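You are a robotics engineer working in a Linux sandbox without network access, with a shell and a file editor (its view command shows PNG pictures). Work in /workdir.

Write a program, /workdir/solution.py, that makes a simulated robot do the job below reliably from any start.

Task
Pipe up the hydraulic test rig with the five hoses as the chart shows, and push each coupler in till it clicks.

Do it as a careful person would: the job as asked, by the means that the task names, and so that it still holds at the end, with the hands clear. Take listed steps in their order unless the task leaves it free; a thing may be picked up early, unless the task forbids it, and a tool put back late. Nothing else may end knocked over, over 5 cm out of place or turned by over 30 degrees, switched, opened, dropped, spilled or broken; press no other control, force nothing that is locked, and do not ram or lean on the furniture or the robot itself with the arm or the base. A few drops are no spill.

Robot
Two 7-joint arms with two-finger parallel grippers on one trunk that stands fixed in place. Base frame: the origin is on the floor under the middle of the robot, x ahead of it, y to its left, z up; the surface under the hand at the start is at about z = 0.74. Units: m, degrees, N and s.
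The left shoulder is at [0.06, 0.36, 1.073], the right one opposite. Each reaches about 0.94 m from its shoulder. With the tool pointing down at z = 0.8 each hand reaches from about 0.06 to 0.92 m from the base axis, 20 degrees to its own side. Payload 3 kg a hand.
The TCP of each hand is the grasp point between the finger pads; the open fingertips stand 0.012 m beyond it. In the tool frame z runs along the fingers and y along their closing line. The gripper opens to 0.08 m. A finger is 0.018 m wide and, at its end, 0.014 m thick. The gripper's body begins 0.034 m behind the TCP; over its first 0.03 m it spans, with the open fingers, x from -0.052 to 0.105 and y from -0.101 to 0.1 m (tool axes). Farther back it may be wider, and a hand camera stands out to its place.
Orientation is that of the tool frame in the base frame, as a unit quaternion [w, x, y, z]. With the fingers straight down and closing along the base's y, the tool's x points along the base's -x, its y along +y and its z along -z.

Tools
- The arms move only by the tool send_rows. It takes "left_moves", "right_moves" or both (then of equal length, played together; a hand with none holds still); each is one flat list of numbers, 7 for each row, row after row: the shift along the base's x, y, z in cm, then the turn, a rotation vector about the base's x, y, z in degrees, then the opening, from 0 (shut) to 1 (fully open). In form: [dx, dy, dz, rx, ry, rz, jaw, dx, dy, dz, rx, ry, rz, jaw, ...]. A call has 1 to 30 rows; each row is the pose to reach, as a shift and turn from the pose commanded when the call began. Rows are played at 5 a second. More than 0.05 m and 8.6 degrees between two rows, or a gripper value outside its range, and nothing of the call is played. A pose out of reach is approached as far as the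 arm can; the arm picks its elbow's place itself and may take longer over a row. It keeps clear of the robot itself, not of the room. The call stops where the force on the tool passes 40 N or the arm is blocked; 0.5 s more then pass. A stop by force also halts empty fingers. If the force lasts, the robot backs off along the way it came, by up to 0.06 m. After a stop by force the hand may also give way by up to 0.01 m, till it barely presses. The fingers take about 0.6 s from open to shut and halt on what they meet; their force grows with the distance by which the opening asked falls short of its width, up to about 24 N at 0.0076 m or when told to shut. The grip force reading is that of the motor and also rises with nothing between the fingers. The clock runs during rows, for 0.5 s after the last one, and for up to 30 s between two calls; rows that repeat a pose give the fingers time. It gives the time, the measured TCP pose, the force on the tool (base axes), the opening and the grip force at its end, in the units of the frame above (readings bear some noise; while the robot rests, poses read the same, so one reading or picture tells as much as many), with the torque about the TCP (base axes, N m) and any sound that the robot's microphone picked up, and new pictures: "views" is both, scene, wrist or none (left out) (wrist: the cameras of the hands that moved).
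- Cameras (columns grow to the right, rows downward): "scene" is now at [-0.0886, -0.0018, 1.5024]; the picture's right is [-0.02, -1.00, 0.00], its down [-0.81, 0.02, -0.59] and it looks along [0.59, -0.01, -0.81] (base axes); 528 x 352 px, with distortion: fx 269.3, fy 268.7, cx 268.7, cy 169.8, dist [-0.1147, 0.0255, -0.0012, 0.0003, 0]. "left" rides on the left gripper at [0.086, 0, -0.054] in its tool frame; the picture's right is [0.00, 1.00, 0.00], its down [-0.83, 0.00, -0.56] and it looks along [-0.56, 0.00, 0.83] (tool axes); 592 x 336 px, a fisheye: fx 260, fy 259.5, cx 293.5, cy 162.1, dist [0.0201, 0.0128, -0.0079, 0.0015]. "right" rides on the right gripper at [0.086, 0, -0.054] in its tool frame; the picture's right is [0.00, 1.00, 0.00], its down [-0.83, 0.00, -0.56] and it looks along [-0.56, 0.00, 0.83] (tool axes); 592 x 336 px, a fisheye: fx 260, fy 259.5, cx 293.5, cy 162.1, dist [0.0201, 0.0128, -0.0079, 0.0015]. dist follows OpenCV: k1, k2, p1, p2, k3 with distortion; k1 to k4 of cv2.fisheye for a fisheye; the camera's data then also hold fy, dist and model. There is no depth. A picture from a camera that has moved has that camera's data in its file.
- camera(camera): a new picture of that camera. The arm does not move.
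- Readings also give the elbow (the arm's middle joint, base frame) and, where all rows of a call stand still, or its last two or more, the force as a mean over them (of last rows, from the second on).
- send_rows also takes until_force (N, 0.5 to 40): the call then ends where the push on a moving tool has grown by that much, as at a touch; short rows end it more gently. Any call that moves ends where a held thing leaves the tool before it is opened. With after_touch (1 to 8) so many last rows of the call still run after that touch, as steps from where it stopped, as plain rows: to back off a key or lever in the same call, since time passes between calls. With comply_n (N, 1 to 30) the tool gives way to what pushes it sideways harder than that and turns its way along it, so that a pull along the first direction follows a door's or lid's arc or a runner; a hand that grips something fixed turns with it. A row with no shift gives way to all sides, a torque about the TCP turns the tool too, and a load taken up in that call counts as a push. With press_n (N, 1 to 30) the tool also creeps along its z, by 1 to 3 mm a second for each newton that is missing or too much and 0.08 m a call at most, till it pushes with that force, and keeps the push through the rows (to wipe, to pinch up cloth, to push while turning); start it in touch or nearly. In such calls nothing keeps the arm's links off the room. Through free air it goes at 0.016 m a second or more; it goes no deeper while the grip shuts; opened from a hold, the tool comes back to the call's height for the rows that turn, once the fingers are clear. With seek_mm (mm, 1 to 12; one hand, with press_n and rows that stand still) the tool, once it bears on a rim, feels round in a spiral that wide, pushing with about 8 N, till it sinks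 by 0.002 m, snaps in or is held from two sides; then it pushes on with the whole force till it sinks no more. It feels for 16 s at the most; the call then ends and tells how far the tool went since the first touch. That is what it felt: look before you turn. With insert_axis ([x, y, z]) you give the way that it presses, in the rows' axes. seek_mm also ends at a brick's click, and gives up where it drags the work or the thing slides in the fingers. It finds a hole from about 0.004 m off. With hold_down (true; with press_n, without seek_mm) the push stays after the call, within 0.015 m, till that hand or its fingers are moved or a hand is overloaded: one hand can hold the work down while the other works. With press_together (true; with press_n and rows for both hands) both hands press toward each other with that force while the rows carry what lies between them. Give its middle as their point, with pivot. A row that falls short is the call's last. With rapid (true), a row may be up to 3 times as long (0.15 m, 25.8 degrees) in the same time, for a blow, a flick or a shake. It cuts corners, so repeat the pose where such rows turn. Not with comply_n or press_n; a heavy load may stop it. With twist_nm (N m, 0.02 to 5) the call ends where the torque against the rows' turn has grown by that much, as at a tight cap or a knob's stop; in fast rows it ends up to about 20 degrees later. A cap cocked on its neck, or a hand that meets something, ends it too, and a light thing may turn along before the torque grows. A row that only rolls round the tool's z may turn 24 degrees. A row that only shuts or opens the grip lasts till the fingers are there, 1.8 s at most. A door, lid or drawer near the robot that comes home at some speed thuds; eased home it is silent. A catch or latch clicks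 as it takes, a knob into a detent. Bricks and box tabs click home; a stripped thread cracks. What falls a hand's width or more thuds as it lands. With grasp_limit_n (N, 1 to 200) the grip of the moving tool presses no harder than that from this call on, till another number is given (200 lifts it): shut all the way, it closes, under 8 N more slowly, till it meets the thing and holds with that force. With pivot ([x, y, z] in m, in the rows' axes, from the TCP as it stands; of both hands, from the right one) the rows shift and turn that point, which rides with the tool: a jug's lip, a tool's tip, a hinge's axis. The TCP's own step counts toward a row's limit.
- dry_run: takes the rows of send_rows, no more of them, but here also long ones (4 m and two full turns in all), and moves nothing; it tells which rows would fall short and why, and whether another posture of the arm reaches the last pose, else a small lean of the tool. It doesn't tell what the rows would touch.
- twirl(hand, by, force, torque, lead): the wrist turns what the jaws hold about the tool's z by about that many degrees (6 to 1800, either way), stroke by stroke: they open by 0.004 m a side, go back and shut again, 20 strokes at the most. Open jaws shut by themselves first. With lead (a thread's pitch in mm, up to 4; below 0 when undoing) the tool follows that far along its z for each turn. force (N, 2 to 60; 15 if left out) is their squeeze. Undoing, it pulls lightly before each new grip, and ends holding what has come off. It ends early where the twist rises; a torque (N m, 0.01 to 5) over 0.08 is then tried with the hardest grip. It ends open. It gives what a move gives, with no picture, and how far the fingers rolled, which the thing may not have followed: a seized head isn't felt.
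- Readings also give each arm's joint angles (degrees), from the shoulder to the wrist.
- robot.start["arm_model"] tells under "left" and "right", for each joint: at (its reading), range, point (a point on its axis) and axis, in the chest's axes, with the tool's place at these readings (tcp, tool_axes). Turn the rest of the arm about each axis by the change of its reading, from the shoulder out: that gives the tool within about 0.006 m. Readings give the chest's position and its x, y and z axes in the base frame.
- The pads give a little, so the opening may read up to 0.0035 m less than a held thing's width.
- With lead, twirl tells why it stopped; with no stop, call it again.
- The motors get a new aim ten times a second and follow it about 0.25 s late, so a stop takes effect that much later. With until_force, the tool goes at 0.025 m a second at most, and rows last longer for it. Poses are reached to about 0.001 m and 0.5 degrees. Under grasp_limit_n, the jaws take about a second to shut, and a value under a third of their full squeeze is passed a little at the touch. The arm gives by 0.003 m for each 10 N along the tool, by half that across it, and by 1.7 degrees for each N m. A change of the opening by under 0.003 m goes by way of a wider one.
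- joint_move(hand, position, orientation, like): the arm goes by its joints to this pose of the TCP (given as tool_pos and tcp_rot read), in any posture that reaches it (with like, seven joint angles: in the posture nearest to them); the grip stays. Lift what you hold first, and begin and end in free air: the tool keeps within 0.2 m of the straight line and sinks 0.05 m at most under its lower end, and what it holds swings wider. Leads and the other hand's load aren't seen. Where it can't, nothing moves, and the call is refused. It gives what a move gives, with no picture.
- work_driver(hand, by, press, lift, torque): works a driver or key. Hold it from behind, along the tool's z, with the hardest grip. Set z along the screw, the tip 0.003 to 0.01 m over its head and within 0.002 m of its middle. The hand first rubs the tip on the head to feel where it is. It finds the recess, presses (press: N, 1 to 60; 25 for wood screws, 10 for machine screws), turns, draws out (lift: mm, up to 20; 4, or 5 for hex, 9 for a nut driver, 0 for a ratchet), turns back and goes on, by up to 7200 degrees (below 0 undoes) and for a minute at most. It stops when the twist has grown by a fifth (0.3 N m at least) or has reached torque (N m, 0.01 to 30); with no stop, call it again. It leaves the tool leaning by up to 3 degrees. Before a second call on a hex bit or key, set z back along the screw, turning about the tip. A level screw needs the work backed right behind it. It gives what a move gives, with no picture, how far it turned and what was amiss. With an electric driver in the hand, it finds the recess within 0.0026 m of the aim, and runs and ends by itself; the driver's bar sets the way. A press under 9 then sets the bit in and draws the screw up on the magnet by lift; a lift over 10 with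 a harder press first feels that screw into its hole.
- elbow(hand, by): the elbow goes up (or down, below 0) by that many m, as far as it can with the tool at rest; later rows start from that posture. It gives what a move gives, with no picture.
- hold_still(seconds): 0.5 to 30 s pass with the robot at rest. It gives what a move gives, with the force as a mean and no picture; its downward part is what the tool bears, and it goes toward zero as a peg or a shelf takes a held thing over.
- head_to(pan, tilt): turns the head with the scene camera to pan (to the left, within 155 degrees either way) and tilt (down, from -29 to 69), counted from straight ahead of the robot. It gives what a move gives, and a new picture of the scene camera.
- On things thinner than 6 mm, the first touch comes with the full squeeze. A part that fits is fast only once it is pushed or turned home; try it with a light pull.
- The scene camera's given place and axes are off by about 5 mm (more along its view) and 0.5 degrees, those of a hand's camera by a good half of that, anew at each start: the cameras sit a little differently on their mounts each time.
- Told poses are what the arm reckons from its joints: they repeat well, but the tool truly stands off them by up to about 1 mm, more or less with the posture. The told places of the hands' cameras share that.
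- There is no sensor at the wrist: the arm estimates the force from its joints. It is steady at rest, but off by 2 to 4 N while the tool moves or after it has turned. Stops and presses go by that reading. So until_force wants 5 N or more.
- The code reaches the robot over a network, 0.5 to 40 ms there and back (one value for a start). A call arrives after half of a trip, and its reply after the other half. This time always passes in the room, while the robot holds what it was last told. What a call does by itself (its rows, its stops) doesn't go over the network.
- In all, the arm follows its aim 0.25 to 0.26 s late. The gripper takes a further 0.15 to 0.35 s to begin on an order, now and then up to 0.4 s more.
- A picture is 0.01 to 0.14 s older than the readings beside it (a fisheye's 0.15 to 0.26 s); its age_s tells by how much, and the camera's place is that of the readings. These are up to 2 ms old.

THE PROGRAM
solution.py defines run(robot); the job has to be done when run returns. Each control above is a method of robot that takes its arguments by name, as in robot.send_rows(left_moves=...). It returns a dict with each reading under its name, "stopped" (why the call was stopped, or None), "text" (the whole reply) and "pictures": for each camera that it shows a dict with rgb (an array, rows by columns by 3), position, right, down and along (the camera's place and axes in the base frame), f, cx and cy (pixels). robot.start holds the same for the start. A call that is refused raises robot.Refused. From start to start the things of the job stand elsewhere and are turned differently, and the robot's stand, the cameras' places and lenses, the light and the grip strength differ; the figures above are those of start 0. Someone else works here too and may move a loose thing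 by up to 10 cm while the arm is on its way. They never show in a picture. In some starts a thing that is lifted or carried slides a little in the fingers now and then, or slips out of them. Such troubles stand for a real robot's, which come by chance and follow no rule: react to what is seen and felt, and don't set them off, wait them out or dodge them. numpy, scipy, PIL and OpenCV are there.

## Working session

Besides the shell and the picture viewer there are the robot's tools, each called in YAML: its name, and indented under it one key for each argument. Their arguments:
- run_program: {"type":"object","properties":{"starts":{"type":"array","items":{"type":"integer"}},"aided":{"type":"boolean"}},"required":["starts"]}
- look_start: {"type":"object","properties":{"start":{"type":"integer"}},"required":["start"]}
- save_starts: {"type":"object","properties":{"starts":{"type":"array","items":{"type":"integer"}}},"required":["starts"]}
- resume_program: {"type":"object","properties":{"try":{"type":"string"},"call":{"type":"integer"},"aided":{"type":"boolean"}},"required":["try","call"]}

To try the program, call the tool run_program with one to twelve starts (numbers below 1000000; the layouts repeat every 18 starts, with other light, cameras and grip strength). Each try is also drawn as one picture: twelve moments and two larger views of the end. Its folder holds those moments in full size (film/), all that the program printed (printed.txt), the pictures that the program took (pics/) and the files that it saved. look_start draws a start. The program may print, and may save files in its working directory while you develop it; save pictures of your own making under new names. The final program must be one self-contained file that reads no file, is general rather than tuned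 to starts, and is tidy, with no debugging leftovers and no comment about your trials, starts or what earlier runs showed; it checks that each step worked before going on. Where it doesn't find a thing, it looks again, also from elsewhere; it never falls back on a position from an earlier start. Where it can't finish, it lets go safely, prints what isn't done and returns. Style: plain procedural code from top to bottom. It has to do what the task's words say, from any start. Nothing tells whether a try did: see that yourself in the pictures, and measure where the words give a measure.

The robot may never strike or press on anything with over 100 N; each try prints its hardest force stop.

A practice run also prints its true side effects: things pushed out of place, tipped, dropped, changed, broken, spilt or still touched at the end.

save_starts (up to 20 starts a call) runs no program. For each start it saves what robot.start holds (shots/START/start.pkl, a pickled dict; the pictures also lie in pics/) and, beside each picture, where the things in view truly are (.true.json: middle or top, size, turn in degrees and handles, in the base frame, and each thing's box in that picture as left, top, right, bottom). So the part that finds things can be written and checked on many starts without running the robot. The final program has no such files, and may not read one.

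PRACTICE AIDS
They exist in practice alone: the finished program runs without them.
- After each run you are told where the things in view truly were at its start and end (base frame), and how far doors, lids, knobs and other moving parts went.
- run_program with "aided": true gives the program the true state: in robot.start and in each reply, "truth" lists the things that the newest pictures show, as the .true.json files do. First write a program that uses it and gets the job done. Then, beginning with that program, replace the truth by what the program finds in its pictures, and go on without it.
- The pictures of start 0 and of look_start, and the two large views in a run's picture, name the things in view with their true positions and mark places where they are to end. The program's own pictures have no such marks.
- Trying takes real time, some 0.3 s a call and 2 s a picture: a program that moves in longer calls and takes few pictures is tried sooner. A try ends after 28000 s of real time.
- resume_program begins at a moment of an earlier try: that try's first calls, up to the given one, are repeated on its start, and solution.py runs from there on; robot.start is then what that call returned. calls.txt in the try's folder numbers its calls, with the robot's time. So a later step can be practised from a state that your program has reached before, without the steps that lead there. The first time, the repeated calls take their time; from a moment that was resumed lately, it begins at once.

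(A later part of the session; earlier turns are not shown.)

run_program:
  starts: [112,113,114,115,116,117,118,119,120,121,122,123]

```text
start 112: the program ran to its end; ended at 699 s after 343 calls; force stops 0; side effects: none; picture: runs/058_start112/film.png
truly, at the start (base frame, m): blue hose middle [0.379, 0.343, 0.744]; blue hose coupler middle [0.4, 0.492, 0.746], turned 7.0 degrees; blue hose coupler middle [0.356, 0.195, 0.746], turned 138.0 degrees; red hose middle [0.525, 0.261, 0.744]; red hose coupler middle [0.528, 0.401, 0.746], turned 42.0 degrees; red hose coupler middle [0.523, 0.121, 0.746], turned 55.0 degrees; yellow hose middle [0.517, -0.086, 0.744]; yellow hose coupler middle [0.5, 0.058, 0.746], turned 67.0 degrees; yellow hose coupler middle [0.534, -0.23, 0.746], turned 58.0 degrees; green hose middle [0.391, 0.222, 0.744]; green hose coupler middle [0.335, 0.364, 0.747], turned -55.0 degrees; green hose coupler middle [0.419, 0.07, 0.746], turned 26.0 degrees; black hose middle [0.424, -0.178, 0.744]; black hose coupler middle [0.422, 0.002, 0.746], turned 63.0 degrees; black hose coupler middle [0.426, -0.358, 0.746], turned 96.0 degrees; hose chart middle [0.816, 0.067, 0.873], turned -92.0 degrees
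truly, at the end (base frame, m): blue hose middle [0.48, 0.259, 0.778]; blue hose coupler middle [0.551, 0.18, 0.79], turned 90.0 degrees; blue hose coupler middle [0.55, 0.345, 0.789], turned 95.0 degrees; red hose middle [0.482, 0.203, 0.776]; red hose coupler middle [0.55, 0.143, 0.79], turned 161.0 degrees; red hose coupler middle [0.551, 0.275, 0.79], turned 87.0 degrees; yellow hose middle [0.484, 0.022, 0.777]; yellow hose coupler middle [0.551, 0.106, 0.79], turned -127.0 degrees; yellow hose coupler middle [0.551, -0.045, 0.79], turned 20.0 degrees; green hose middle [0.484, -0.029, 0.775]; green hose coupler middle [0.551, 0.069, 0.79], turned -107.0 degrees; green hose coupler middle [0.551, -0.115, 0.79], turned 10.0 degrees; black hose middle [0.481, -0.096, 0.78]; black hose coupler middle [0.551, 0.032, 0.79], turned 87.0 degrees; black hose coupler middle [0.551, -0.22, 0.79], turned -88.0 degrees; hose chart middle [0.816, 0.067, 0.873], turned -92.0 degrees
All ten couplers are in.

start 113: the program ran to its end; ended at 546 s after 296 calls; force stops 0; side effects: none; picture: runs/058_start113/film.png
truly, at the start (base frame, m): blue hose middle [0.406, 0.181, 0.744]; blue hose coupler middle [0.406, 0.331, 0.746], turned 53.0 degrees; blue hose coupler middle [0.406, 0.031, 0.746], turned 57.0 degrees; red hose middle [0.547, 0.216, 0.744]; red hose coupler middle [0.515, 0.353, 0.746], turned 104.0 degrees; red hose coupler middle [0.578, 0.078, 0.746], turned 116.0 degrees; yellow hose middle [0.566, -0.157, 0.744]; yellow hose coupler middle [0.557, -0.013, 0.746], turned 64.0 degrees; yellow hose coupler middle [0.575, -0.302, 0.746], turned 55.0 degrees; green hose middle [0.547, 0.201, 0.745]; green hose coupler middle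 [0.587, 0.349, 0.746], turned 151.0 degrees; green hose coupler middle [0.485, 0.059, 0.746], turned -22.0 degrees; black hose middle [0.456, -0.288, 0.744]; black hose coupler middle [0.43, -0.11, 0.746], turned 70.0 degrees; black hose coupler middle [0.482, -0.466, 0.746], turned 104.0 degrees; hose chart middle [0.887, -0.105, 0.873], turned -80.0 degrees
truly, at the end (base frame, m): blue hose middle [0.532, 0.157, 0.775]; blue hose coupler middle [0.601, 0.08, 0.79], turned -81.0 degrees; blue hose coupler middle [0.6, 0.245, 0.79], turned -123.0 degrees; red hose middle [0.532, 0.103, 0.777]; red hose coupler middle [0.601, 0.175, 0.79], turned 116.0 degrees; red hose coupler middle [0.6, 0.043, 0.79], turned 157.0 degrees; yellow hose middle [0.532, -0.077, 0.779]; yellow hose coupler middle [0.601, 0.006, 0.79], turned 5.0 degrees; yellow hose coupler middle [0.6, -0.145, 0.791], turned 3.0 degrees; green hose middle [0.533, -0.129, 0.778]; green hose coupler middle [0.6, -0.031, 0.79], turned 102.0 degrees; green hose coupler middle [0.6, -0.215, 0.79], turned -69.0 degrees; black hose middle [0.533, -0.197, 0.78]; black hose coupler middle [0.601, -0.068, 0.79], turned -90.0 degrees; black hose coupler middle [0.6, -0.32, 0.79], turned -89.0 degrees; hose chart middle [0.887, -0.105, 0.873], turned -80.0 degrees
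All ten couplers are in.

start 114: the program ran to its end; ended at 513 s after 302 calls; force stops 0; side effects: none; picture: runs/058_start114/film.png
truly, at the start (base frame, m): blue hose middle [0.416, 0.248, 0.744]; blue hose coupler middle [0.414, 0.398, 0.746], turned 54.0 degrees; blue hose coupler middle [0.417, 0.098, 0.746], turned 58.0 degrees; red hose middle [0.647, 0.291, 0.746]; red hose coupler middle [0.711, 0.417, 0.746], turned -31.0 degrees; red hose coupler middle [0.607, 0.157, 0.746], turned 125.0 degrees; yellow hose middle [0.558, -0.122, 0.744]; yellow hose coupler middle [0.608, 0.014, 0.746], turned 40.0 degrees; yellow hose coupler middle [0.509, -0.258, 0.746], turned 31.0 degrees; green hose middle [0.507, 0.219, 0.744]; green hose coupler middle [0.486, 0.373, 0.746], turned 56.0 degrees; green hose coupler middle [0.529, 0.066, 0.746], turned 94.0 degrees; black hose middle [0.466, -0.232, 0.744]; black hose coupler middle [0.433, -0.055, 0.746], turned 72.0 degrees; black hose coupler middle [0.498, -0.409, 0.746], turned 106.0 degrees
truly, at the end (base frame, m): blue hose middle [0.581, 0.209, 0.775]; blue hose coupler middle [0.65, 0.13, 0.79], turned 90.0 degrees; blue hose coupler middle [0.65, 0.295, 0.79], turned -90.0 degrees; red hose middle [0.581, 0.16, 0.776]; red hose coupler middle [0.65, 0.225, 0.789], turned -85.0 degrees; red hose coupler middle [0.65, 0.093, 0.79], turned -89.0 degrees; yellow hose middle [0.581, -0.027, 0.782]; yellow hose coupler middle [0.65, 0.056, 0.791], turned -91.0 degrees; yellow hose coupler middle [0.65, -0.095, 0.79], turned -92.0 degrees; green hose middle [0.584, -0.08, 0.776]; green hose coupler middle [0.651, 0.019, 0.79], turned -96.0 degrees; green hose coupler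 middle [0.65, -0.165, 0.79], turned -57.0 degrees; black hose middle [0.583, -0.147, 0.779]; black hose coupler middle [0.65, -0.018, 0.791], turned -91.0 degrees; black hose coupler middle [0.651, -0.27, 0.79], turned -90.0 degrees; hose chart middle [0.908, -0.11, 0.873], turned -96.0 degrees
Trying anew: the left hand: stopped in row 9 (left hand): the held thing left the tool
All ten couplers are in.

start 115: the program ran to its end; ended at 589 s after 328 calls; force stops 0; side effects: none; picture: runs/058_start115/film.png
truly, at the start (base frame, m): blue hose middle [0.418, 0.336, 0.744]; blue hose coupler middle [0.401, 0.485, 0.746], turned 60.0 degrees; blue hose coupler middle [0.436, 0.187, 0.746], turned 64.0 degrees; red hose middle [0.545, 0.255, 0.744]; red hose coupler middle [0.539, 0.394, 0.746], turned 45.0 degrees; red hose coupler middle [0.55, 0.115, 0.746], turned 58.0 degrees; yellow hose middle [0.535, -0.162, 0.744]; yellow hose coupler middle [0.574, -0.023, 0.746], turned 120.0 degrees; yellow hose coupler middle [0.496, -0.302, 0.747], turned 40.0 degrees; green hose middle [0.489, 0.175, 0.744]; green hose coupler middle [0.495, 0.329, 0.746], turned 46.0 degrees; green hose coupler middle [0.483, 0.02, 0.746], turned 84.0 degrees; black hose middle [0.462, -0.22, 0.743]; black hose coupler middle [0.399, -0.051, 0.746], turned 93.0 degrees; black hose coupler middle [0.525, -0.388, 0.747], turned 115.0 degrees; hose chart middle [0.86, 0.016, 0.873], turned -92.0 degrees
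truly, at the end (base frame, m): blue hose middle [0.531, 0.259, 0.775]; blue hose coupler middle [0.6, 0.18, 0.79], turned 8.0 degrees; blue hose coupler middle [0.6, 0.345, 0.789], turned -94.0 degrees; red hose middle [0.53, 0.203, 0.779]; red hose coupler middle [0.6, 0.143, 0.79], turned 72.0 degrees; red hose coupler middle [0.6, 0.275, 0.79], turned 96.0 degrees; yellow hose middle [0.532, 0.022, 0.779]; yellow hose coupler middle [0.6, 0.106, 0.789], turned -9.0 degrees; yellow hose coupler middle [0.6, -0.045, 0.79], turned -149.0 degrees; green hose middle [0.534, -0.03, 0.774]; green hose coupler middle [0.6, 0.069, 0.79], turned -55.0 degrees; green hose coupler middle [0.6, -0.115, 0.79], turned 92.0 degrees; black hose middle [0.532, -0.096, 0.775]; black hose coupler middle [0.6, -0.219, 0.79], turned 87.0 degrees; black hose coupler middle [0.6, 0.032, 0.789], turned 91.0 degrees; hose chart middle [0.86, 0.016, 0.873], turned -92.0 degrees
Trying anew: the right hand: stopped in row 7 (right hand): the held thing left the tool
Trying anew: the right hand: stopped in row 11 (right hand): the held thing left the tool
All ten couplers are in.

start 116: the program ran to its end; ended at 601 s after 317 calls; force stops 0; side effects: none; picture: runs/058_start116/film.png
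truly, at the start (base frame, m): blue hose middle [0.362, 0.321, 0.744]; blue hose coupler middle [0.361, 0.471, 0.746], turned 53.0 degrees; blue hose coupler middle [0.363, 0.172, 0.746], turned 58.0 degrees; red hose middle [0.501, 0.283, 0.744]; red hose coupler middle [0.504, 0.423, 0.746], turned -41.0 degrees; red hose coupler middle [0.496, 0.143, 0.746], turned 45.0 degrees; yellow hose middle [0.479, -0.176, 0.744]; yellow hose coupler middle [0.475, -0.031, 0.746], turned 62.0 degrees; yellow hose coupler middle [0.483, -0.321, 0.746], turned 53.0 degrees; green hose middle [0.507, 0.383, 0.744]; green hose coupler middle [0.502, 0.538, 0.746], turned 65.0 degrees; green hose coupler middle [0.513, 0.229, 0.747], turned -84.0 degrees; black hose middle [0.37, -0.072, 0.744]; black hose coupler middle [0.347, 0.107, 0.746], turned 69.0 degrees; black hose coupler middle [0.393, -0.251, 0.746], turned 103.0 degrees; hose chart middle [0.821, -0.03, 0.873], turned -86.0 degrees
truly, at the end (base frame, m): blue hose middle [0.481, 0.256, 0.776]; blue hose coupler middle [0.549, 0.18, 0.789], turned -29.0 degrees; blue hose coupler middle [0.551, 0.345, 0.79], turned 116.0 degrees; red hose middle [0.485, 0.205, 0.77]; red hose coupler middle [0.55, 0.143, 0.79], turned 92.0 degrees; red hose coupler middle [0.55, 0.275, 0.79], turned 2.0 degrees; yellow hose middle [0.484, 0.022, 0.776]; yellow hose coupler middle [0.551, 0.106, 0.79], turned 67.0 degrees; yellow hose coupler middle [0.55, -0.045, 0.79], turned 11.0 degrees; green hose middle [0.482, -0.026, 0.782]; green hose coupler middle [0.551, 0.069, 0.79], turned 92.0 degrees; green hose coupler middle [0.551, -0.115, 0.79], turned 89.0 degrees; black hose middle [0.485, -0.097, 0.774]; black hose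 coupler middle [0.551, -0.22, 0.79], turned 90.0 degrees; black hose coupler middle [0.551, 0.032, 0.79], turned 90.0 degrees; hose chart middle [0.821, -0.03, 0.873], turned -86.0 degrees
All ten couplers are in.

start 117: the program ran to its end; ended at 553 s after 318 calls; force stops 0; side effects: none; picture: runs/058_start117/film.png
truly, at the start (base frame, m): blue hose middle [0.424, 0.201, 0.744]; blue hose coupler middle [0.42, 0.351, 0.746], turned 55.0 degrees; blue hose coupler middle [0.428, 0.051, 0.746], turned 59.0 degrees; red hose middle [0.592, 0.252, 0.744]; red hose coupler middle [0.658, 0.377, 0.746], turned 27.0 degrees; red hose coupler middle [0.548, 0.119, 0.746], turned 67.0 degrees; yellow hose middle [0.536, -0.251, 0.744]; yellow hose coupler middle [0.54, -0.106, 0.746], turned 59.0 degrees; yellow hose coupler middle [0.532, -0.396, 0.746], turned 50.0 degrees; green hose middle [0.466, 0.082, 0.744]; green hose coupler middle [0.449, 0.236, 0.746], turned 54.0 degrees; green hose coupler middle [0.482, -0.072, 0.746], turned 92.0 degrees; black hose middle [0.503, -0.34, 0.744]; black hose coupler middle [0.473, -0.163, 0.746], turned 75.0 degrees; black hose coupler middle [0.533, -0.518, 0.746], turned 105.0 degrees; hose chart middle [0.882, 0.039, 0.873], turned -91.0 degrees
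truly, at the end (base frame, m): blue hose middle [0.532, 0.157, 0.775]; blue hose coupler middle [0.601, 0.245, 0.79], turned -109.0 degrees; blue hose coupler middle [0.6, 0.08, 0.79], turned 144.0 degrees; red hose middle [0.531, 0.11, 0.776]; red hose coupler middle [0.6, 0.175, 0.79], turned -79.0 degrees; red hose coupler middle [0.6, 0.043, 0.79], turned -88.0 degrees; yellow hose middle [0.533, -0.078, 0.78]; yellow hose coupler middle [0.601, 0.006, 0.79], turned 90.0 degrees; yellow hose coupler middle [0.601, -0.145, 0.79], turned -18.0 degrees; green hose middle [0.534, -0.129, 0.775]; green hose coupler middle [0.601, -0.031, 0.79], turned -101.0 degrees; green hose coupler middle [0.601, -0.215, 0.79], turned -54.0 degrees; black hose middle [0.533, -0.197, 0.777]; black hose coupler middle [0.6, -0.068, 0.79], turned -89.0 degrees; black hose coupler middle [0.6, -0.32, 0.79], turned -89.0 degrees; hose chart middle [0.882, 0.039, 0.873], turned -91.0 degrees
All ten couplers are in.

start 118: the program ran to its end; ended at 607 s after 343 calls; force stops 0; side effects: none; picture: runs/058_start118/film.png
truly, at the start (base frame, m): blue hose middle [0.439, 0.352, 0.744]; blue hose coupler middle [0.446, 0.502, 0.746], turned 51.0 degrees; blue hose coupler middle [0.432, 0.202, 0.746], turned 55.0 degrees; red hose middle [0.555, 0.224, 0.744]; red hose coupler middle [0.535, 0.363, 0.746], turned 51.0 degrees; red hose coupler middle [0.575, 0.086, 0.746], turned 65.0 degrees; yellow hose middle [0.604, -0.214, 0.744]; yellow hose coupler middle [0.577, -0.071, 0.746], turned 71.0 degrees; yellow hose coupler middle [0.632, -0.356, 0.746], turned 62.0 degrees; green hose middle [0.58, 0.374, 0.744]; green hose coupler middle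 [0.586, 0.529, 0.746], turned 46.0 degrees; green hose coupler middle [0.573, 0.219, 0.746], turned 83.0 degrees; black hose middle [0.426, -0.016, 0.744]; black hose coupler middle [0.372, 0.155, 0.746], turned 79.0 degrees; black hose coupler middle [0.479, -0.188, 0.746], turned 113.0 degrees
truly, at the end (base frame, m): blue hose middle [0.531, 0.257, 0.776]; blue hose coupler middle [0.6, 0.345, 0.79], turned 65.0 degrees; blue hose coupler middle [0.6, 0.18, 0.79], turned -119.0 degrees; red hose middle [0.531, 0.203, 0.779]; red hose coupler middle [0.6, 0.143, 0.79], turned 85.0 degrees; red hose coupler middle [0.6, 0.275, 0.79], turned 142.0 degrees; yellow hose middle [0.534, 0.024, 0.775]; yellow hose coupler middle [0.601, -0.045, 0.79], turned -91.0 degrees; yellow hose coupler middle [0.601, 0.106, 0.79], turned -89.0 degrees; green hose middle [0.532, -0.028, 0.779]; green hose coupler middle [0.6, 0.07, 0.789], turned 85.0 degrees; green hose coupler middle [0.601, -0.115, 0.79], turned 25.0 degrees; black hose middle [0.534, -0.098, 0.776]; black hose coupler middle [0.6, -0.22, 0.79], turned 90.0 degrees; black hose coupler middle [0.6, 0.032, 0.79], turned 91.0 degrees; hose chart middle [0.886, 0.018, 0.873], turned -98.0 degrees
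Trying anew: the left hand: stopped in row 18 (left hand): the held thing left the tool
All ten couplers are in.

start 119: the program ran to its end; ended at 594 s after 299 calls; force stops 0; side effects: none; picture: runs/058_start119/film.png
truly, at the start (base frame, m): blue hose middle [0.573, 0.388, 0.744]; blue hose coupler middle [0.549, 0.536, 0.746], turned 82.0 degrees; blue hose coupler middle [0.597, 0.24, 0.746], turned 115.0 degrees; red hose middle [0.494, 0.227, 0.744]; red hose coupler middle [0.569, 0.346, 0.751], turned 12.0 degrees; red hose coupler middle [0.432, 0.102, 0.746], turned 101.0 degrees; yellow hose middle [0.603, -0.142, 0.744]; yellow hose coupler middle [0.567, -0.002, 0.746], turned 75.0 degrees; yellow hose coupler middle [0.639, -0.283, 0.746], turned 66.0 degrees; green hose middle [0.527, 0.275, 0.745]; green hose coupler middle [0.544, 0.43, 0.746], turned 150.0 degrees; green hose coupler middle [0.507, 0.121, 0.746], turned -29.0 degrees; black hose middle [0.573, -0.063, 0.744]; black hose coupler middle [0.602, 0.115, 0.746], turned 56.0 degrees; black hose coupler middle [0.542, -0.24, 0.746], turned 86.0 degrees
truly, at the end (base frame, m): blue hose middle [0.582, 0.256, 0.774]; blue hose coupler middle [0.65, 0.18, 0.79], turned 52.0 degrees; blue hose coupler middle [0.65, 0.345, 0.79], turned 172.0 degrees; red hose middle [0.58, 0.203, 0.778]; red hose coupler middle [0.65, 0.143, 0.79], turned 90.0 degrees; red hose coupler middle [0.65, 0.275, 0.79], turned 94.0 degrees; yellow hose middle [0.582, 0.024, 0.779]; yellow hose coupler middle [0.651, 0.106, 0.791], turned 94.0 degrees; yellow hose coupler middle [0.65, -0.045, 0.79], turned 123.0 degrees; green hose middle [0.583, -0.03, 0.779];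 green hose coupler middle [0.651, 0.069, 0.79], turned -91.0 degrees; green hose coupler middle [0.651, -0.115, 0.79], turned 105.0 degrees; black hose middle [0.583, -0.097, 0.78]; black hose coupler middle [0.651, 0.032, 0.79], turned -90.0 degrees; black hose coupler middle [0.65, -0.22, 0.79], turned -92.0 degrees; hose chart middle [0.955, 0.014, 0.873], turned -90.0 degrees
All ten couplers are in.

start 120: the program ran to its end; ended at 632 s after 322 calls; force stops 0; side effects: none; picture: runs/058_start120/film.png
truly, at the start (base frame, m): blue hose middle [0.32, 0.189, 0.744]; blue hose coupler middle [0.323, 0.339, 0.746], turned 52.0 degrees; blue hose coupler middle [0.317, 0.039, 0.746], turned 56.0 degrees; red hose middle [0.442, 0.122, 0.744]; red hose coupler middle [0.473, 0.258, 0.746], turned 14.0 degrees; red hose coupler middle [0.411, -0.015, 0.746], turned 125.0 degrees; yellow hose middle [0.484, -0.354, 0.744]; yellow hose coupler middle [0.45, -0.213, 0.746], turned 74.0 degrees; yellow hose coupler middle [0.518, -0.495, 0.746], turned 65.0 degrees; green hose middle [0.423, 0.158, 0.745]; green hose coupler middle [0.393, 0.31, 0.746], turned -176.0 degrees; green hose coupler middle [0.452, 0.006, 0.747], turned -58.0 degrees; black hose middle [0.414, -0.226, 0.744]; black hose coupler middle [0.468, -0.055, 0.746], turned 47.0 degrees; black hose coupler middle [0.359, -0.398, 0.746], turned 78.0 degrees; hose chart middle [0.748, -0.044, 0.873], turned -90.0 degrees
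truly, at the end (base frame, m): blue hose middle [0.43, 0.108, 0.779]; blue hose coupler middle [0.501, 0.03, 0.79], turned -160.0 degrees; blue hose coupler middle [0.5, 0.195, 0.79], turned -5.0 degrees; red hose middle [0.432, 0.053, 0.777]; red hose coupler middle [0.501, -0.007, 0.79], turned -77.0 degrees; red hose coupler middle [0.501, 0.125, 0.79], turned -115.0 degrees; yellow hose middle [0.434, -0.129, 0.777]; yellow hose coupler middle [0.501, -0.044, 0.79], turned -90.0 degrees; yellow hose coupler middle [0.5, -0.195, 0.79], turned -20.0 degrees; green hose middle [0.434, -0.179, 0.777]; green hose coupler middle [0.501, -0.265, 0.79], turned -163.0 degrees; green hose coupler middle [0.5, -0.081, 0.79], turned 30.0 degrees; black hose middle [0.435, -0.246, 0.775]; black hose coupler middle [0.501, -0.118, 0.79], turned -91.0 degrees; black hose coupler middle [0.5, -0.37, 0.79], turned -91.0 degrees; hose chart middle [0.748, -0.044, 0.873], turned -90.0 degrees
All ten couplers are in.

start 121: the program ran to its end; ended at 465 s after 273 calls; force stops 0; side effects: none; picture: runs/058_start121/film.png
truly, at the start (base frame, m): blue hose middle [0.501, 0.183, 0.744]; blue hose coupler middle [0.499, 0.333, 0.746], turned 54.0 degrees; blue hose coupler middle [0.504, 0.033, 0.746], turned 58.0 degrees; red hose middle [0.647, 0.183, 0.744]; red hose coupler middle [0.619, 0.32, 0.746], turned 55.0 degrees; red hose coupler middle [0.674, 0.046, 0.746], turned 68.0 degrees; yellow hose middle [0.675, -0.285, 0.744]; yellow hose coupler middle [0.642, -0.143, 0.746], turned 73.0 degrees; yellow hose coupler middle [0.707, -0.426, 0.746], turned 64.0 degrees; green hose middle [0.533, 0.055, 0.744]; green hose coupler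 middle [0.591, 0.199, 0.746], turned 26.0 degrees; green hose coupler middle [0.476, -0.089, 0.746], turned 64.0 degrees; black hose middle [0.513, -0.252, 0.744]; black hose coupler middle [0.554, -0.077, 0.746], turned 49.0 degrees; black hose coupler middle [0.47, -0.427, 0.746], turned 82.0 degrees
truly, at the end (base frame, m): blue hose middle [0.631, 0.157, 0.777]; blue hose coupler middle [0.7, 0.08, 0.79], turned -135.0 degrees; blue hose coupler middle [0.7, 0.245, 0.79], turned 170.0 degrees; red hose middle [0.631, 0.103, 0.779]; red hose coupler middle [0.7, 0.175, 0.79], turned 9.0 degrees; red hose coupler middle [0.701, 0.043, 0.79], turned 92.0 degrees; yellow hose middle [0.633, -0.077, 0.777]; yellow hose coupler middle [0.7, 0.006, 0.791], turned 145.0 degrees; yellow hose coupler middle [0.701, -0.145, 0.789], turned 117.0 degrees; green hose middle [0.633, -0.127, 0.774]; green hose coupler middle [0.7, -0.031, 0.79], turned -6.0 degrees; green hose coupler middle [0.7, -0.215, 0.79], turned 94.0 degrees; black hose middle [0.634, -0.195, 0.773]; black hose coupler middle [0.7, -0.068, 0.79], turned 27.0 degrees; black hose coupler middle [0.701, -0.32, 0.79], turned -89.0 degrees; hose chart middle [0.978, -0.052, 0.873], turned -84.0 degrees
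All ten couplers are in.

start 122: the program ran to its end; ended at 608 s after 308 calls; force stops 0; side effects: none; picture: runs/058_start122/film.png
truly, at the start (base frame, m): blue hose middle [0.428, 0.192, 0.744]; blue hose coupler middle [0.407, 0.341, 0.746], turned 118.0 degrees; blue hose coupler middle [0.434, 0.041, 0.746], turned 108.0 degrees; red hose middle [0.548, 0.157, 0.744]; red hose coupler middle [0.586, 0.29, 0.746], turned 10.0 degrees; red hose coupler middle [0.526, 0.016, 0.746], turned 92.0 degrees; yellow hose middle [0.465, -0.254, 0.744]; yellow hose coupler middle [0.471, -0.109, 0.746], turned 38.0 degrees; yellow hose coupler middle [0.46, -0.399, 0.746], turned 25.0 degrees; green hose middle [0.404, -0.003, 0.744]; green hose coupler middle [0.36, 0.144, 0.746], turned 95.0 degrees; green hose coupler middle [0.424, -0.157, 0.746], turned 81.0 degrees; black hose middle [0.484, -0.425, 0.744]; black hose coupler middle [0.448, -0.249, 0.746], turned 95.0 degrees; black hose coupler middle [0.512, -0.603, 0.746], turned 106.0 degrees
truly, at the end (base frame, m): blue hose middle [0.481, 0.108, 0.777]; blue hose coupler middle [0.55, 0.195, 0.79], turned -113.0 degrees; blue hose coupler middle [0.55, 0.03, 0.79], turned 99.0 degrees; red hose middle [0.48, 0.065, 0.785]; red hose coupler middle [0.551, -0.007, 0.79], turned 91.0 degrees; red hose coupler middle [0.55, 0.125, 0.79], turned -11.0 degrees; yellow hose middle [0.482, -0.127, 0.779]; yellow hose coupler middle [0.551, -0.044, 0.79], turned -94.0 degrees; yellow hose coupler middle [0.55, -0.195, 0.79], turned 91.0 degrees; green hose middle [0.483, -0.18, 0.776]; green hose coupler middle [0.55, -0.265, 0.79], turned -113.0 degrees; green hose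 coupler middle [0.551, -0.081, 0.79], turned 86.0 degrees; black hose middle [0.482, -0.247, 0.78]; black hose coupler middle [0.551, -0.118, 0.79], turned -90.0 degrees; black hose coupler middle [0.55, -0.37, 0.79], turned -89.0 degrees; hose chart middle [0.861, -0.13, 0.873], turned -89.0 degrees
All ten couplers are in.

start 123: the program ran to its end; ended at 635 s after 332 calls; force stops 0; side effects: none; picture: runs/058_start123/film.png
truly, at the start (base frame, m): blue hose middle [0.399, 0.357, 0.744]; blue hose coupler middle [0.417, 0.505, 0.746], turned 47.0 degrees; blue hose coupler middle [0.382, 0.208, 0.746], turned 51.0 degrees; red hose middle [0.518, 0.315, 0.744]; red hose coupler middle [0.542, 0.453, 0.746], turned 33.0 degrees; red hose coupler middle [0.495, 0.177, 0.746], turned 47.0 degrees; yellow hose middle [0.445, -0.139, 0.744]; yellow hose coupler middle [0.46, 0.005, 0.746], turned 55.0 degrees; yellow hose coupler middle [0.431, -0.283, 0.746], turned 45.0 degrees; green hose middle [0.522, 0.145, 0.744]; green hose coupler middle [0.526, 0.299, 0.746], turned 47.0 degrees; green hose coupler middle [0.518, -0.01, 0.746], turned 84.0 degrees; black hose middle [0.385, -0.088, 0.744]; black hose coupler middle [0.393, 0.092, 0.746], turned 60.0 degrees; black hose coupler middle [0.378, -0.268, 0.746], turned 93.0 degrees
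truly, at the end (base frame, m): blue hose middle [0.48, 0.258, 0.779]; blue hose coupler middle [0.55, 0.345, 0.79], turned -123.0 degrees; blue hose coupler middle [0.549, 0.18, 0.79], turned 121.0 degrees; red hose middle [0.482, 0.204, 0.778]; red hose coupler middle [0.551, 0.143, 0.79], turned 135.0 degrees; red hose coupler middle [0.551, 0.275, 0.79], turned -90.0 degrees; yellow hose middle [0.486, 0.023, 0.78]; yellow hose coupler middle [0.551, 0.106, 0.791], turned 94.0 degrees; yellow hose coupler middle [0.55, -0.045, 0.79], turned 89.0 degrees; green hose middle [0.481, -0.027, 0.781]; green hose coupler middle [0.55, -0.115, 0.79], turned -163.0 degrees; green hose coupler middle [0.551, 0.069, 0.79], turned 26.0 degrees; black hose middle [0.483, -0.096, 0.777]; black hose coupler middle [0.55, -0.22, 0.79], turned 90.0 degrees; black hose coupler middle [0.551, 0.032, 0.79], turned 91.0 degrees
Trying anew: the right hand: stopped in row 8 (right hand): the held thing left the tool
All ten couplers are in.
```

```bash
cd /workdir; for d in runs/058_*; do echo "$d connect $(grep -c 'PLAN.*connect' $d/log.txt) relay $(grep -c 'PLAN.*relay' $d/log.txt) rake $(grep -c 'PLAN.*rake' $d/log.txt)"; grep -E "FAILED|NOTE (hangs|empty|pulled|refused)|CRASH" $d/log.txt | cut -c1-140; done
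```

```text
runs/058_start112 connect 10 relay 3 rake 3
runs/058_start113 connect 10 relay 1 rake 2
runs/058_start114 connect 11 relay 2 rake 0
[421 c250] FAILED the left hand: stopped in row 9 (left hand): the held thing left the tool
runs/058_start115 connect 12 relay 2 rake 1
[90 c52] FAILED the right hand: stopped in row 7 (right hand): the held thing left the tool
[150 c87] FAILED the right hand: stopped in row 11 (right hand): the held thing left the tool
runs/058_start116 connect 10 relay 3 rake 1
runs/058_start117 connect 10 relay 3 rake 1
runs/058_start118 connect 11 relay 3 rake 2
[270 c156] FAILED the left hand: stopped in row 18 (left hand): the held thing left the tool
runs/058_start119 connect 10 relay 2 rake 0
runs/058_start120 connect 10 relay 2 rake 3
runs/058_start121 connect 10 relay 1 rake 0
runs/058_start122 connect 10 relay 2 rake 1
runs/058_start123 connect 11 relay 2 rake 2
[42 c30] FAILED the right hand: stopped in row 8 (right hand): the held thing left the tool
```

View /workdir/runs/058_start120/film.png

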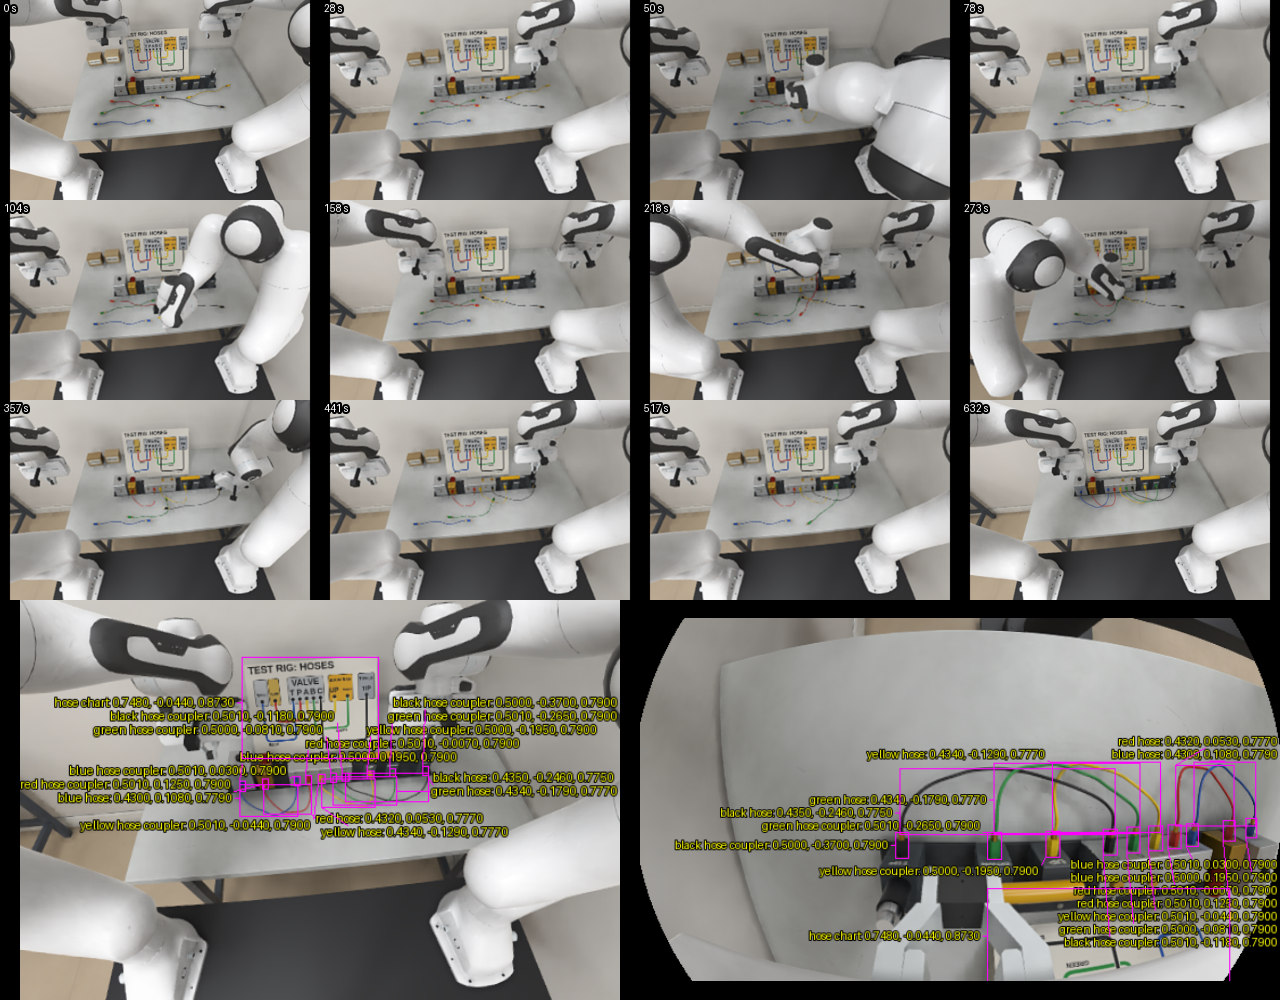

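```bash
cd /workdir && python3 dev/make_final.py && cp solution.py tmp/final_v2.py && python3 -m py_compile solution.py && a=$(grep -n "^# -----.*rig" solution.py | head -1 | cut -d: -f1) && sed -n "${a},+138p" solution.py; grep -v "dbg(" src/35_coupler.py; grep -n -i -E "start [0-9]|trial|earlier|debug|todo" solution.py
```

```text
lines 1620 over 120: 0 max 120 single quotes []
# ---------------------------------------------------------------- finding the rig and the table

def colour_features(rgb):
    r, g, b = rgb[..., 0], rgb[..., 1], rgb[..., 2]
    return np.stack([(r + g + b) / 3, (r + g) / 2 - b, r - g], -1)


def find_rig(view, near=None):
    """Slides the rig's model over the table; gives its best place, yaw and correlation."""
    points, colours = [], []
    for (x0, x1, y0, y1, z0, z1), colour in RIG_PARTS + [((-0.03, 0.13, -0.41, 0.33, -0.001, 0.0), (185,) * 3)]:
        xs, ys, zs = [lo + (hi - lo) * (np.arange(n) + 0.5) / n for lo, hi in ((x0, x1), (y0, y1), (z0, z1))
                      for n in [max(1, round((hi - lo) / 0.012))]]
        faces = [(x, y, z1 + 1e-4) for x in xs for y in ys] + [(x0 - 1e-4, y, z) for y in ys for z in zs]
        points += faces
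        colours += [colour] * len(faces)
    points, colours = np.array(points), colour_features(np.array(colours, float))

    def best_of(poses, eye, stride, blur):
        seen = np.flatnonzero(~rays_hit_boxes(points, eye, RIG_BOXES))[::stride]
        model = colours[seen] - colours[seen].mean(0)
        image = colour_features(cv2.GaussianBlur(view["rgb"], (0, 0), blur))
        scores = []
        for part in np.array_split(poses, len(poses) // 1500 + 1):
            spin = Rot.from_euler("z", part[:, 2], degrees=True).as_matrix()
            placed = points[seen] @ spin.transpose(0, 2, 1) + np.c_[part[:, :2], np.full(len(part), TABLE_Z)][:, None]
            got = sample(image, project(view, placed))
            got -= got.mean(1, keepdims=True)
            scores.append((got * model).sum((1, 2)) / np.sqrt((got ** 2 + 20).sum((1, 2)) * (model ** 2).sum()))
        scores = np.concatenate(scores)
        return poses[scores.argmax()], scores.max()

    pose = near
    if near is None:
        grid = itertools.product(np.arange(0.36, 0.9, 0.02), np.arange(-0.35, 0.45, 0.02), np.arange(-30, 31, 5.0))
        pose, _ = best_of(np.array(list(grid)), np.array([-0.65, 0.0, 0.76]), 5, 2.0)
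    for size in (1.0, 0.3, 0.1):
        steps = np.array(list(itertools.product(range(-3, 4), repeat=3))) * [0.006, 0.006, 1.5]
        eye = (view["p"] - at_height(pose, TABLE_Z)) @ turn(Z, pose[2])
        pose, score = best_of(pose + size * steps, eye, 1, 0.7)
    return at_height(pose, TABLE_Z), float(pose[2]), float(score)


def soft_disc(radius, edge, blur):
    return 0.5 - 0.5 * np.tanh((radius - edge) / blur)


def find_ring(view, guess, reach):
    """Where the middle of the brass ring near guess meets the port face, or None."""
    ahead, side = heading(world["rig_yaw"]), heading(world["rig_yaw"] + 90)
    sight = guess - view["p"]
    if unit(sight) @ ahead < 0.55 or not in_picture(view, project(view, guess), 20):
        return None
    blur = 0.9 * norm(sight) / view["f"][0]
    steps = 0.0004 * np.arange(-int(reach / 0.0004) - 17, int(reach / 0.0004) + 18)
    patch = sample(view["rgb"], project(view, guess + steps[None, :, None] * side + steps[:, None, None] * Z))
    warmth = (patch[..., 0] - patch[..., 2]) / (patch[..., 0] + patch[..., 2] + 20)
    radius = 0.0004 * np.hypot(*np.mgrid[-17:18, -17:18])
    match = cv2.matchTemplate(warmth, np.float32(1 - soft_disc(radius, 0.0042, blur)), cv2.TM_CCOEFF_NORMED,
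                              mask=np.float32(radius < 0.0068))
    match = np.nan_to_num(match, posinf=0)
    row, col = np.unravel_index(match.argmax(), match.shape)
    if match.max() < 0.75:
        return None
    middle = guess + steps[col + 17] * side + steps[row + 17] * Z

    half = int(0.014 / blur) + 1
    pixels = np.mgrid[-half:half + 1, -half:half + 1].reshape(2, -1).T + project(view, middle).astype(int)
    pixels = pixels[in_picture(view, pixels, 0)]
    lines = rays(view, pixels)
    offsets = view["p"] - middle + lines * ((middle - view["p"]) @ ahead / (lines @ ahead))[:, None]
    keep = norm(offsets) < 0.010
    flat, colours = 1000 * offsets[keep] @ np.c_[side, Z], view["rgb"][pixels[keep, 1], pixels[keep, 0]]

    def misfit(q):
        r = norm(flat - q[:2])
        discs = np.stack([np.ones_like(r)] + [soft_disc(r, edge * q[2], 1000 * blur * q[3])
                                              for edge in (3.2, 4.3, 7.4)], 1)
        return (colours - discs @ np.linalg.lstsq(discs, colours, rcond=None)[0]).ravel()

    fit = least_squares(misfit, [0.01, 0.01, 1, 1], loss="soft_l1", f_scale=6,
                        bounds=([-2, -2, 0.85, 0.4], [2, 2, 1.15, 2.5]), max_nfev=15)
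    if norm(fit.x[:2]) > 1.2 or np.median(np.abs(fit.fun)) > 9:
        return None
    return middle + (fit.x[0] * side + fit.x[1] * Z) / 1000


def fit_ports(views):
    """Sets the rig's place from the rings in these views; gives how many of them agree."""
    seen = []
    for view in views:
        for port in PORTS:
            ring = find_ring(view, from_rig(port), 0.010)
            if ring is not None:
                seen.append((view, port, project(view, ring)))
    if len(seen) < 4:
        return 0
    before = np.r_[world["rig_p"], world["rig_yaw"]]

    def misfit(q):
        return np.concatenate([project(view, q[:3] + turn(Z, q[3]) @ port) - pixel for view, port, pixel in seen])

    fit = least_squares(misfit, before, loss="cauchy", x_scale=[0.001, 0.001, 0.001, 0.2])
    agree = int((norm(fit.fun.reshape(-1, 2)) < 2.5).sum())
    if agree >= 4:
        world.update(rig_p=fit.x[:3], rig_yaw=float(fit.x[3]))
    return agree


def find_mount(view, width):
    """How a hand camera really sits, from the outlines of the two finger pads; None if unclear."""
    view = dict(view, p=CAMERA_P, R=CAMERA_R)
    outline = [((0.0088, 0.0015, 0.0104), (0.0088, 0.0070, 0.0104), Z),
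               ((0.0088, 0.0096, -0.0015), (0.0088, 0.0096, 0.0084), Y),
               ((0.0068, 0.0087, -0.0045), (-0.0068, 0.0087, -0.0045), Y),
               ((-0.0088, 0.0010, -0.0045), (-0.0088, 0.0060, -0.0045), -Z)]
    points = np.array([(np.linspace(a, b, 8) + Y * width / 2) * [1, s, 1] for s in (1, -1) for a, b, _ in outline])
    outward = np.array([[out * [1, s, 1]] for s in (1, -1) for _, _, out in outline])
    pixels = project(view, points)
    normals = unit(np.gradient(pixels, axis=1))[..., ::-1] * [-1, 1]
    normals *= np.sign(((project(view, points + 0.001 * outward) - pixels) * normals).sum(-1, keepdims=True))
    points, normals = points.reshape(-1, 3), normals.reshape(-1, 2)
    grey = cv2.GaussianBlur(view["rgb"].mean(-1), (0, 0), 0.8)
    across = np.arange(-0.009, 0.0091, 0.0006)
    shifts = np.array(list(itertools.product(across, across, np.arange(-0.015, 0.0151, 0.0015))))
    pixels = project(view, points - (shifts @ CAMERA_R.T)[:, None])
    contrast = sample(grey, pixels + 2.5 * normals) - sample(grey, pixels - 2.5 * normals)
    best = np.clip(contrast, -20, 60).mean(1).argmax()
    lines = pixels[best][:, None] + np.arange(-3, 3.01, 0.1)[:, None] * normals[:, None]
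    rise = sum(s * sample(grey, lines + s * normals[:, None], cv2.INTER_CUBIC) for s in (1, -1))
    edges, clear = lines[np.arange(len(lines)), rise.argmax(1)], rise.max(1) > 12

    def misfit(mount):
        off = ((project(remounted(view, mount), points) - edges) * normals).sum(1)[clear]
        return np.r_[off / 0.5, mount / [0.002, 0.002, 0.004, 0.004, 0.004, 0.004]]

    fit = least_squares(misfit, np.r_[shifts[best], 0, 0, 0.001], loss="soft_l1", x_scale=0.001)
    return fit.x if (np.abs(fit.fun[:-6]) < 1.2).sum() >= 44 else None



# ---------------------------------------------------------------- measuring a coupler from close by

def coupler_outline(eye):
    """What an eye behind a coupler sees of it, in its own frame.

    That is: edges of four points, whether each turns brighter (1) or darker (-1) toward the tip,
    and points on the sleeve, on the brass and just beyond the sleeve.
    """
    def ring(along, radius, degrees):
        angle = np.radians(degrees)
        return np.stack([along + 0 * angle, radius * np.cos(angle), radius * np.sin(angle)], -1)

    def solid(points):
        x, out = points[..., 0], norm(points[..., 1:])
        flats = (points @ ring(0, 1, np.arange(30, 360, 60)).T).max(-1)
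        return (((np.abs(x) < SLEEVE_END) & (flats < AXIS_Z - 1e-4)) | ((x > -0.03) & (x < 0.019) & (out < 0.0023))
                | ((x > FERRULE_END) & (x < 0) & (out < FERRULE_RADIUS - 1e-4)))

    def seen(points, start=0.001):
        toward_eye = unit(eye - points)[..., None, :] * np.arange(start, 0.04, 0.001)[:, None]
        return ~solid(points[..., None, :] + toward_eye).any(-1)

    def arcs(along, radius, middles):
        return [ring(along, radius, facing + middle + np.linspace(-23, 23, 4)) for middle in middles]

    def lines(starts, stops):
        return list(np.linspace(starts, stops, 6, axis=1)[:, 1:-1])

    facing = np.degrees(np.arctan2(eye[2], eye[1]))
    flanks, crown = facing + np.array([-90, 90]), facing + np.array([-40, 0, 40])
    front, rear = [ring(x, SLEEVE_RADIUS, np.arange(0, 420, 60)) for x in (SLEEVE_END, -SLEEVE_END)]
    groups = [(lines(front[:6], front[1:]) + lines(front[:6], rear[:6]) + arcs(0.019, TIP_RADIUS, (-30, 30)), 0),
              (lines(ring(FERRULE_END, FERRULE_RADIUS, flanks), ring(-SLEEVE_END, FERRULE_RADIUS, flanks)), 0),
              (lines(ring(0.015, TIP_RADIUS, flanks), ring(0.019, TIP_RADIUS, flanks)), 0),
              (arcs(FERRULE_END, FERRULE_RADIUS, (-120, -60, 0, 60, 120)), 0),
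              (arcs(-SLEEVE_END, FERRULE_RADIUS, (-60, 0, 60)), -1), (lines(rear[:6], rear[1:]), 1)]
    edges = np.array([edge for group, _ in groups for edge in group])
    on_crown = unit(edges.mean(1)[:, 1:]) @ unit(eye[1:]) > 0.7
    signs = np.array([sign for group, sign in groups for _ in group]) * on_crown
    sleeve = np.concatenate([ring(x, AXIS_Z, np.arange(30, 360, 60)) for x in np.linspace(-0.008, 0.008, 5)]
                            + [ring(-SLEEVE_END, 0.0055, np.arange(0, 360, 30))])
    brass = np.concatenate([ring(FERRULE_END, 0.0031, facing + np.arange(-90, 91, 30)), ring(0.017, TIP_RADIUS, crown)]
                           + [ring(x, FERRULE_RADIUS, crown) for x in (-0.017, -0.013)])
    beyond = np.concatenate([ring(SLEEVE_END + 0.001, out, facing + np.arange(-30, 31, 10)) for out in (0.009, 0.011)])
    shown = seen(edges).all(1)
    return edges[shown], signs[shown], sleeve[seen(sleeve)], brass[seen(brass)], beyond[seen(beyond, -0.03)]


def fit_coupler(view, colour, p, R, spread, roll=0.0, droop=0.0):
    """Fits a coupler's outline near the pose p, R, rolled and drooping so; gives its pose and how well it matches.

    spread bounds the search: shifts along the axes R in mm, and turns about them in degrees.
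    """
    rgb = view["rgb"]
    share = cv2.GaussianBlur(rgb, (0, 0), 0.7) / bench_colour(view)
    tones = np.minimum(1.7 * colour_cover(share)[..., [COLOURS.index(colour), BRASS]], 1)
    if colour == "yellow":
        hue = (share[..., 0] - share[..., 1]) / np.maximum(share[..., 0] - share[..., 2], 0.05)
        orange = np.clip((hue - 0.24) / 0.08, 0, 1)
        tones *= np.stack([1 - orange, orange], -1)
    tones = cv2.GaussianBlur(tones, (0, 0), 0.8)
    random = np.random.default_rng(0)
    tries, best = random.uniform(-1, 1, (12000, 6)), (p, R @ turn(Y, droop) @ turn(X, roll))
    for blur in (2.0, 1.7, 1.4, 1.2, 1.0, 0.9, 0.9, 0.9, 0.9):
        edges, signs, *patches = coupler_outline((view["p"] - best[0]) @ best[1])
        drawn = project(view, best[0] + edges @ best[1].T)
        strokes = np.gradient(drawn, axis=1)
        normals, weights = unit(strokes)[..., ::-1] * [-1, 1], np.sqrt(norm(strokes).sum(1))
        tipward = project(view, best[0] + 0.01 * best[1][:, 0]) - project(view, best[0])
        signs = signs * np.sign(normals.mean(1) @ tipward)
        places = p + (tries * spread)[:, :3] / 1000 @ R.T
        axes = R @ Rot.from_euler("xyz", (tries * spread)[:, 3:] + [roll, droop, 0.0], degrees=True).as_matrix()
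        rim, sleeve, brass, beyond = [project(view, places[:, None] + points.reshape(-1, 3) @ axes.transpose(0, 2, 1))
                                      for points in (edges, *patches)]
        smooth = np.log(cv2.GaussianBlur(rgb, (0, 0), blur) + 25)
        across = np.float32(normals).reshape(-1, 2, 1)
        slope = sum(sample(cv2.Sobel(smooth, -1, 1 - k, k, scale=blur / 8), rim) * across[:, k] for k in (0, 1))
        slope = slope.reshape(len(tries), -1, 4, 3).mean(2)
        agrees = np.where(slope[..., :2].sum(-1) * signs < 0, -1, 1)
        sharp = (np.log1p(norm(slope) / 0.02) * agrees) @ weights / weights.sum()
        paint = sample(tones, sleeve)[..., 0].mean(1) - 0.5 * sample(tones, beyond)[..., 0].mean(1)
        metal = sample(tones, brass)[..., 1].mean(1)
        ranks = np.argsort(0.06 * (tries ** 2).sum(1) - sharp - 0.4 * blur * (paint + metal))[:40]
        best, good = (places[ranks[0]], axes[ranks[0]]), tries[ranks]
        scatter = random.multivariate_normal(np.zeros(6), 0.5 * np.cov(good.T) + 1e-6 * np.eye(6), 1500)
        tries = np.r_[good, np.clip(good[random.integers(0, 20, 1500)] + scatter, -1.2, 1.2)]
    return (*best, float((sharp * (paint + metal) / 2)[ranks[0]]))


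def fit_lying(view, colour, p, yaw):
    """The place and yaw of a coupler that lies flat on the bench or rests on its tip, and how well it matches."""
    R = turn(Z, world["rig_yaw"] + yaw)
    fits = [fit_coupler(view, colour, from_rig(p + raised * Z), R, [10, 10, 0.2, 8, 3, 20], 0.0, droop)
            for droop, raised in ((0.0, 0.0), (22.0, 0.0035))]
    middle, axes, match = max(fits, key=lambda fit: fit[2])
    return at_height(to_rig(middle), AXIS_Z), yaw_of(axes[:, 0]) - world["rig_yaw"], match


def fit_held(view, colour, ahead):
    """The pose of a coupler that is held that far ahead of the TCP; a narrow grip bears on its flats."""
    R, roll = view["tool_R"] @ tool_axes(0, TILT).T, 30.0 * (view["width"] < 0.0127)
    p = view["tool_p"] + R @ [ahead, 0.0, AXIS_Z - GRIP_Z - 0.001]
    level = fit_coupler(view, colour, p, R, [0.3, 1.5, 6, 8, 10, 0.5], roll)
    sloping = max([fit_coupler(view, colour, p, R, [2, 1.5, 6, 8, 10, 0.5], roll, droop) for droop in (-22.0, 22.0)],
                  key=lambda fit: fit[2])
    doubt = 0.15 if abs(level[1][:, 0] @ R[:, 2]) < 0.15 else 0.0
    p, axes, match = sloping if sloping[2] > level[2] + doubt else level
    return p, turn(R[:, 1], -ROUNDED_EDGES) @ axes, match
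```

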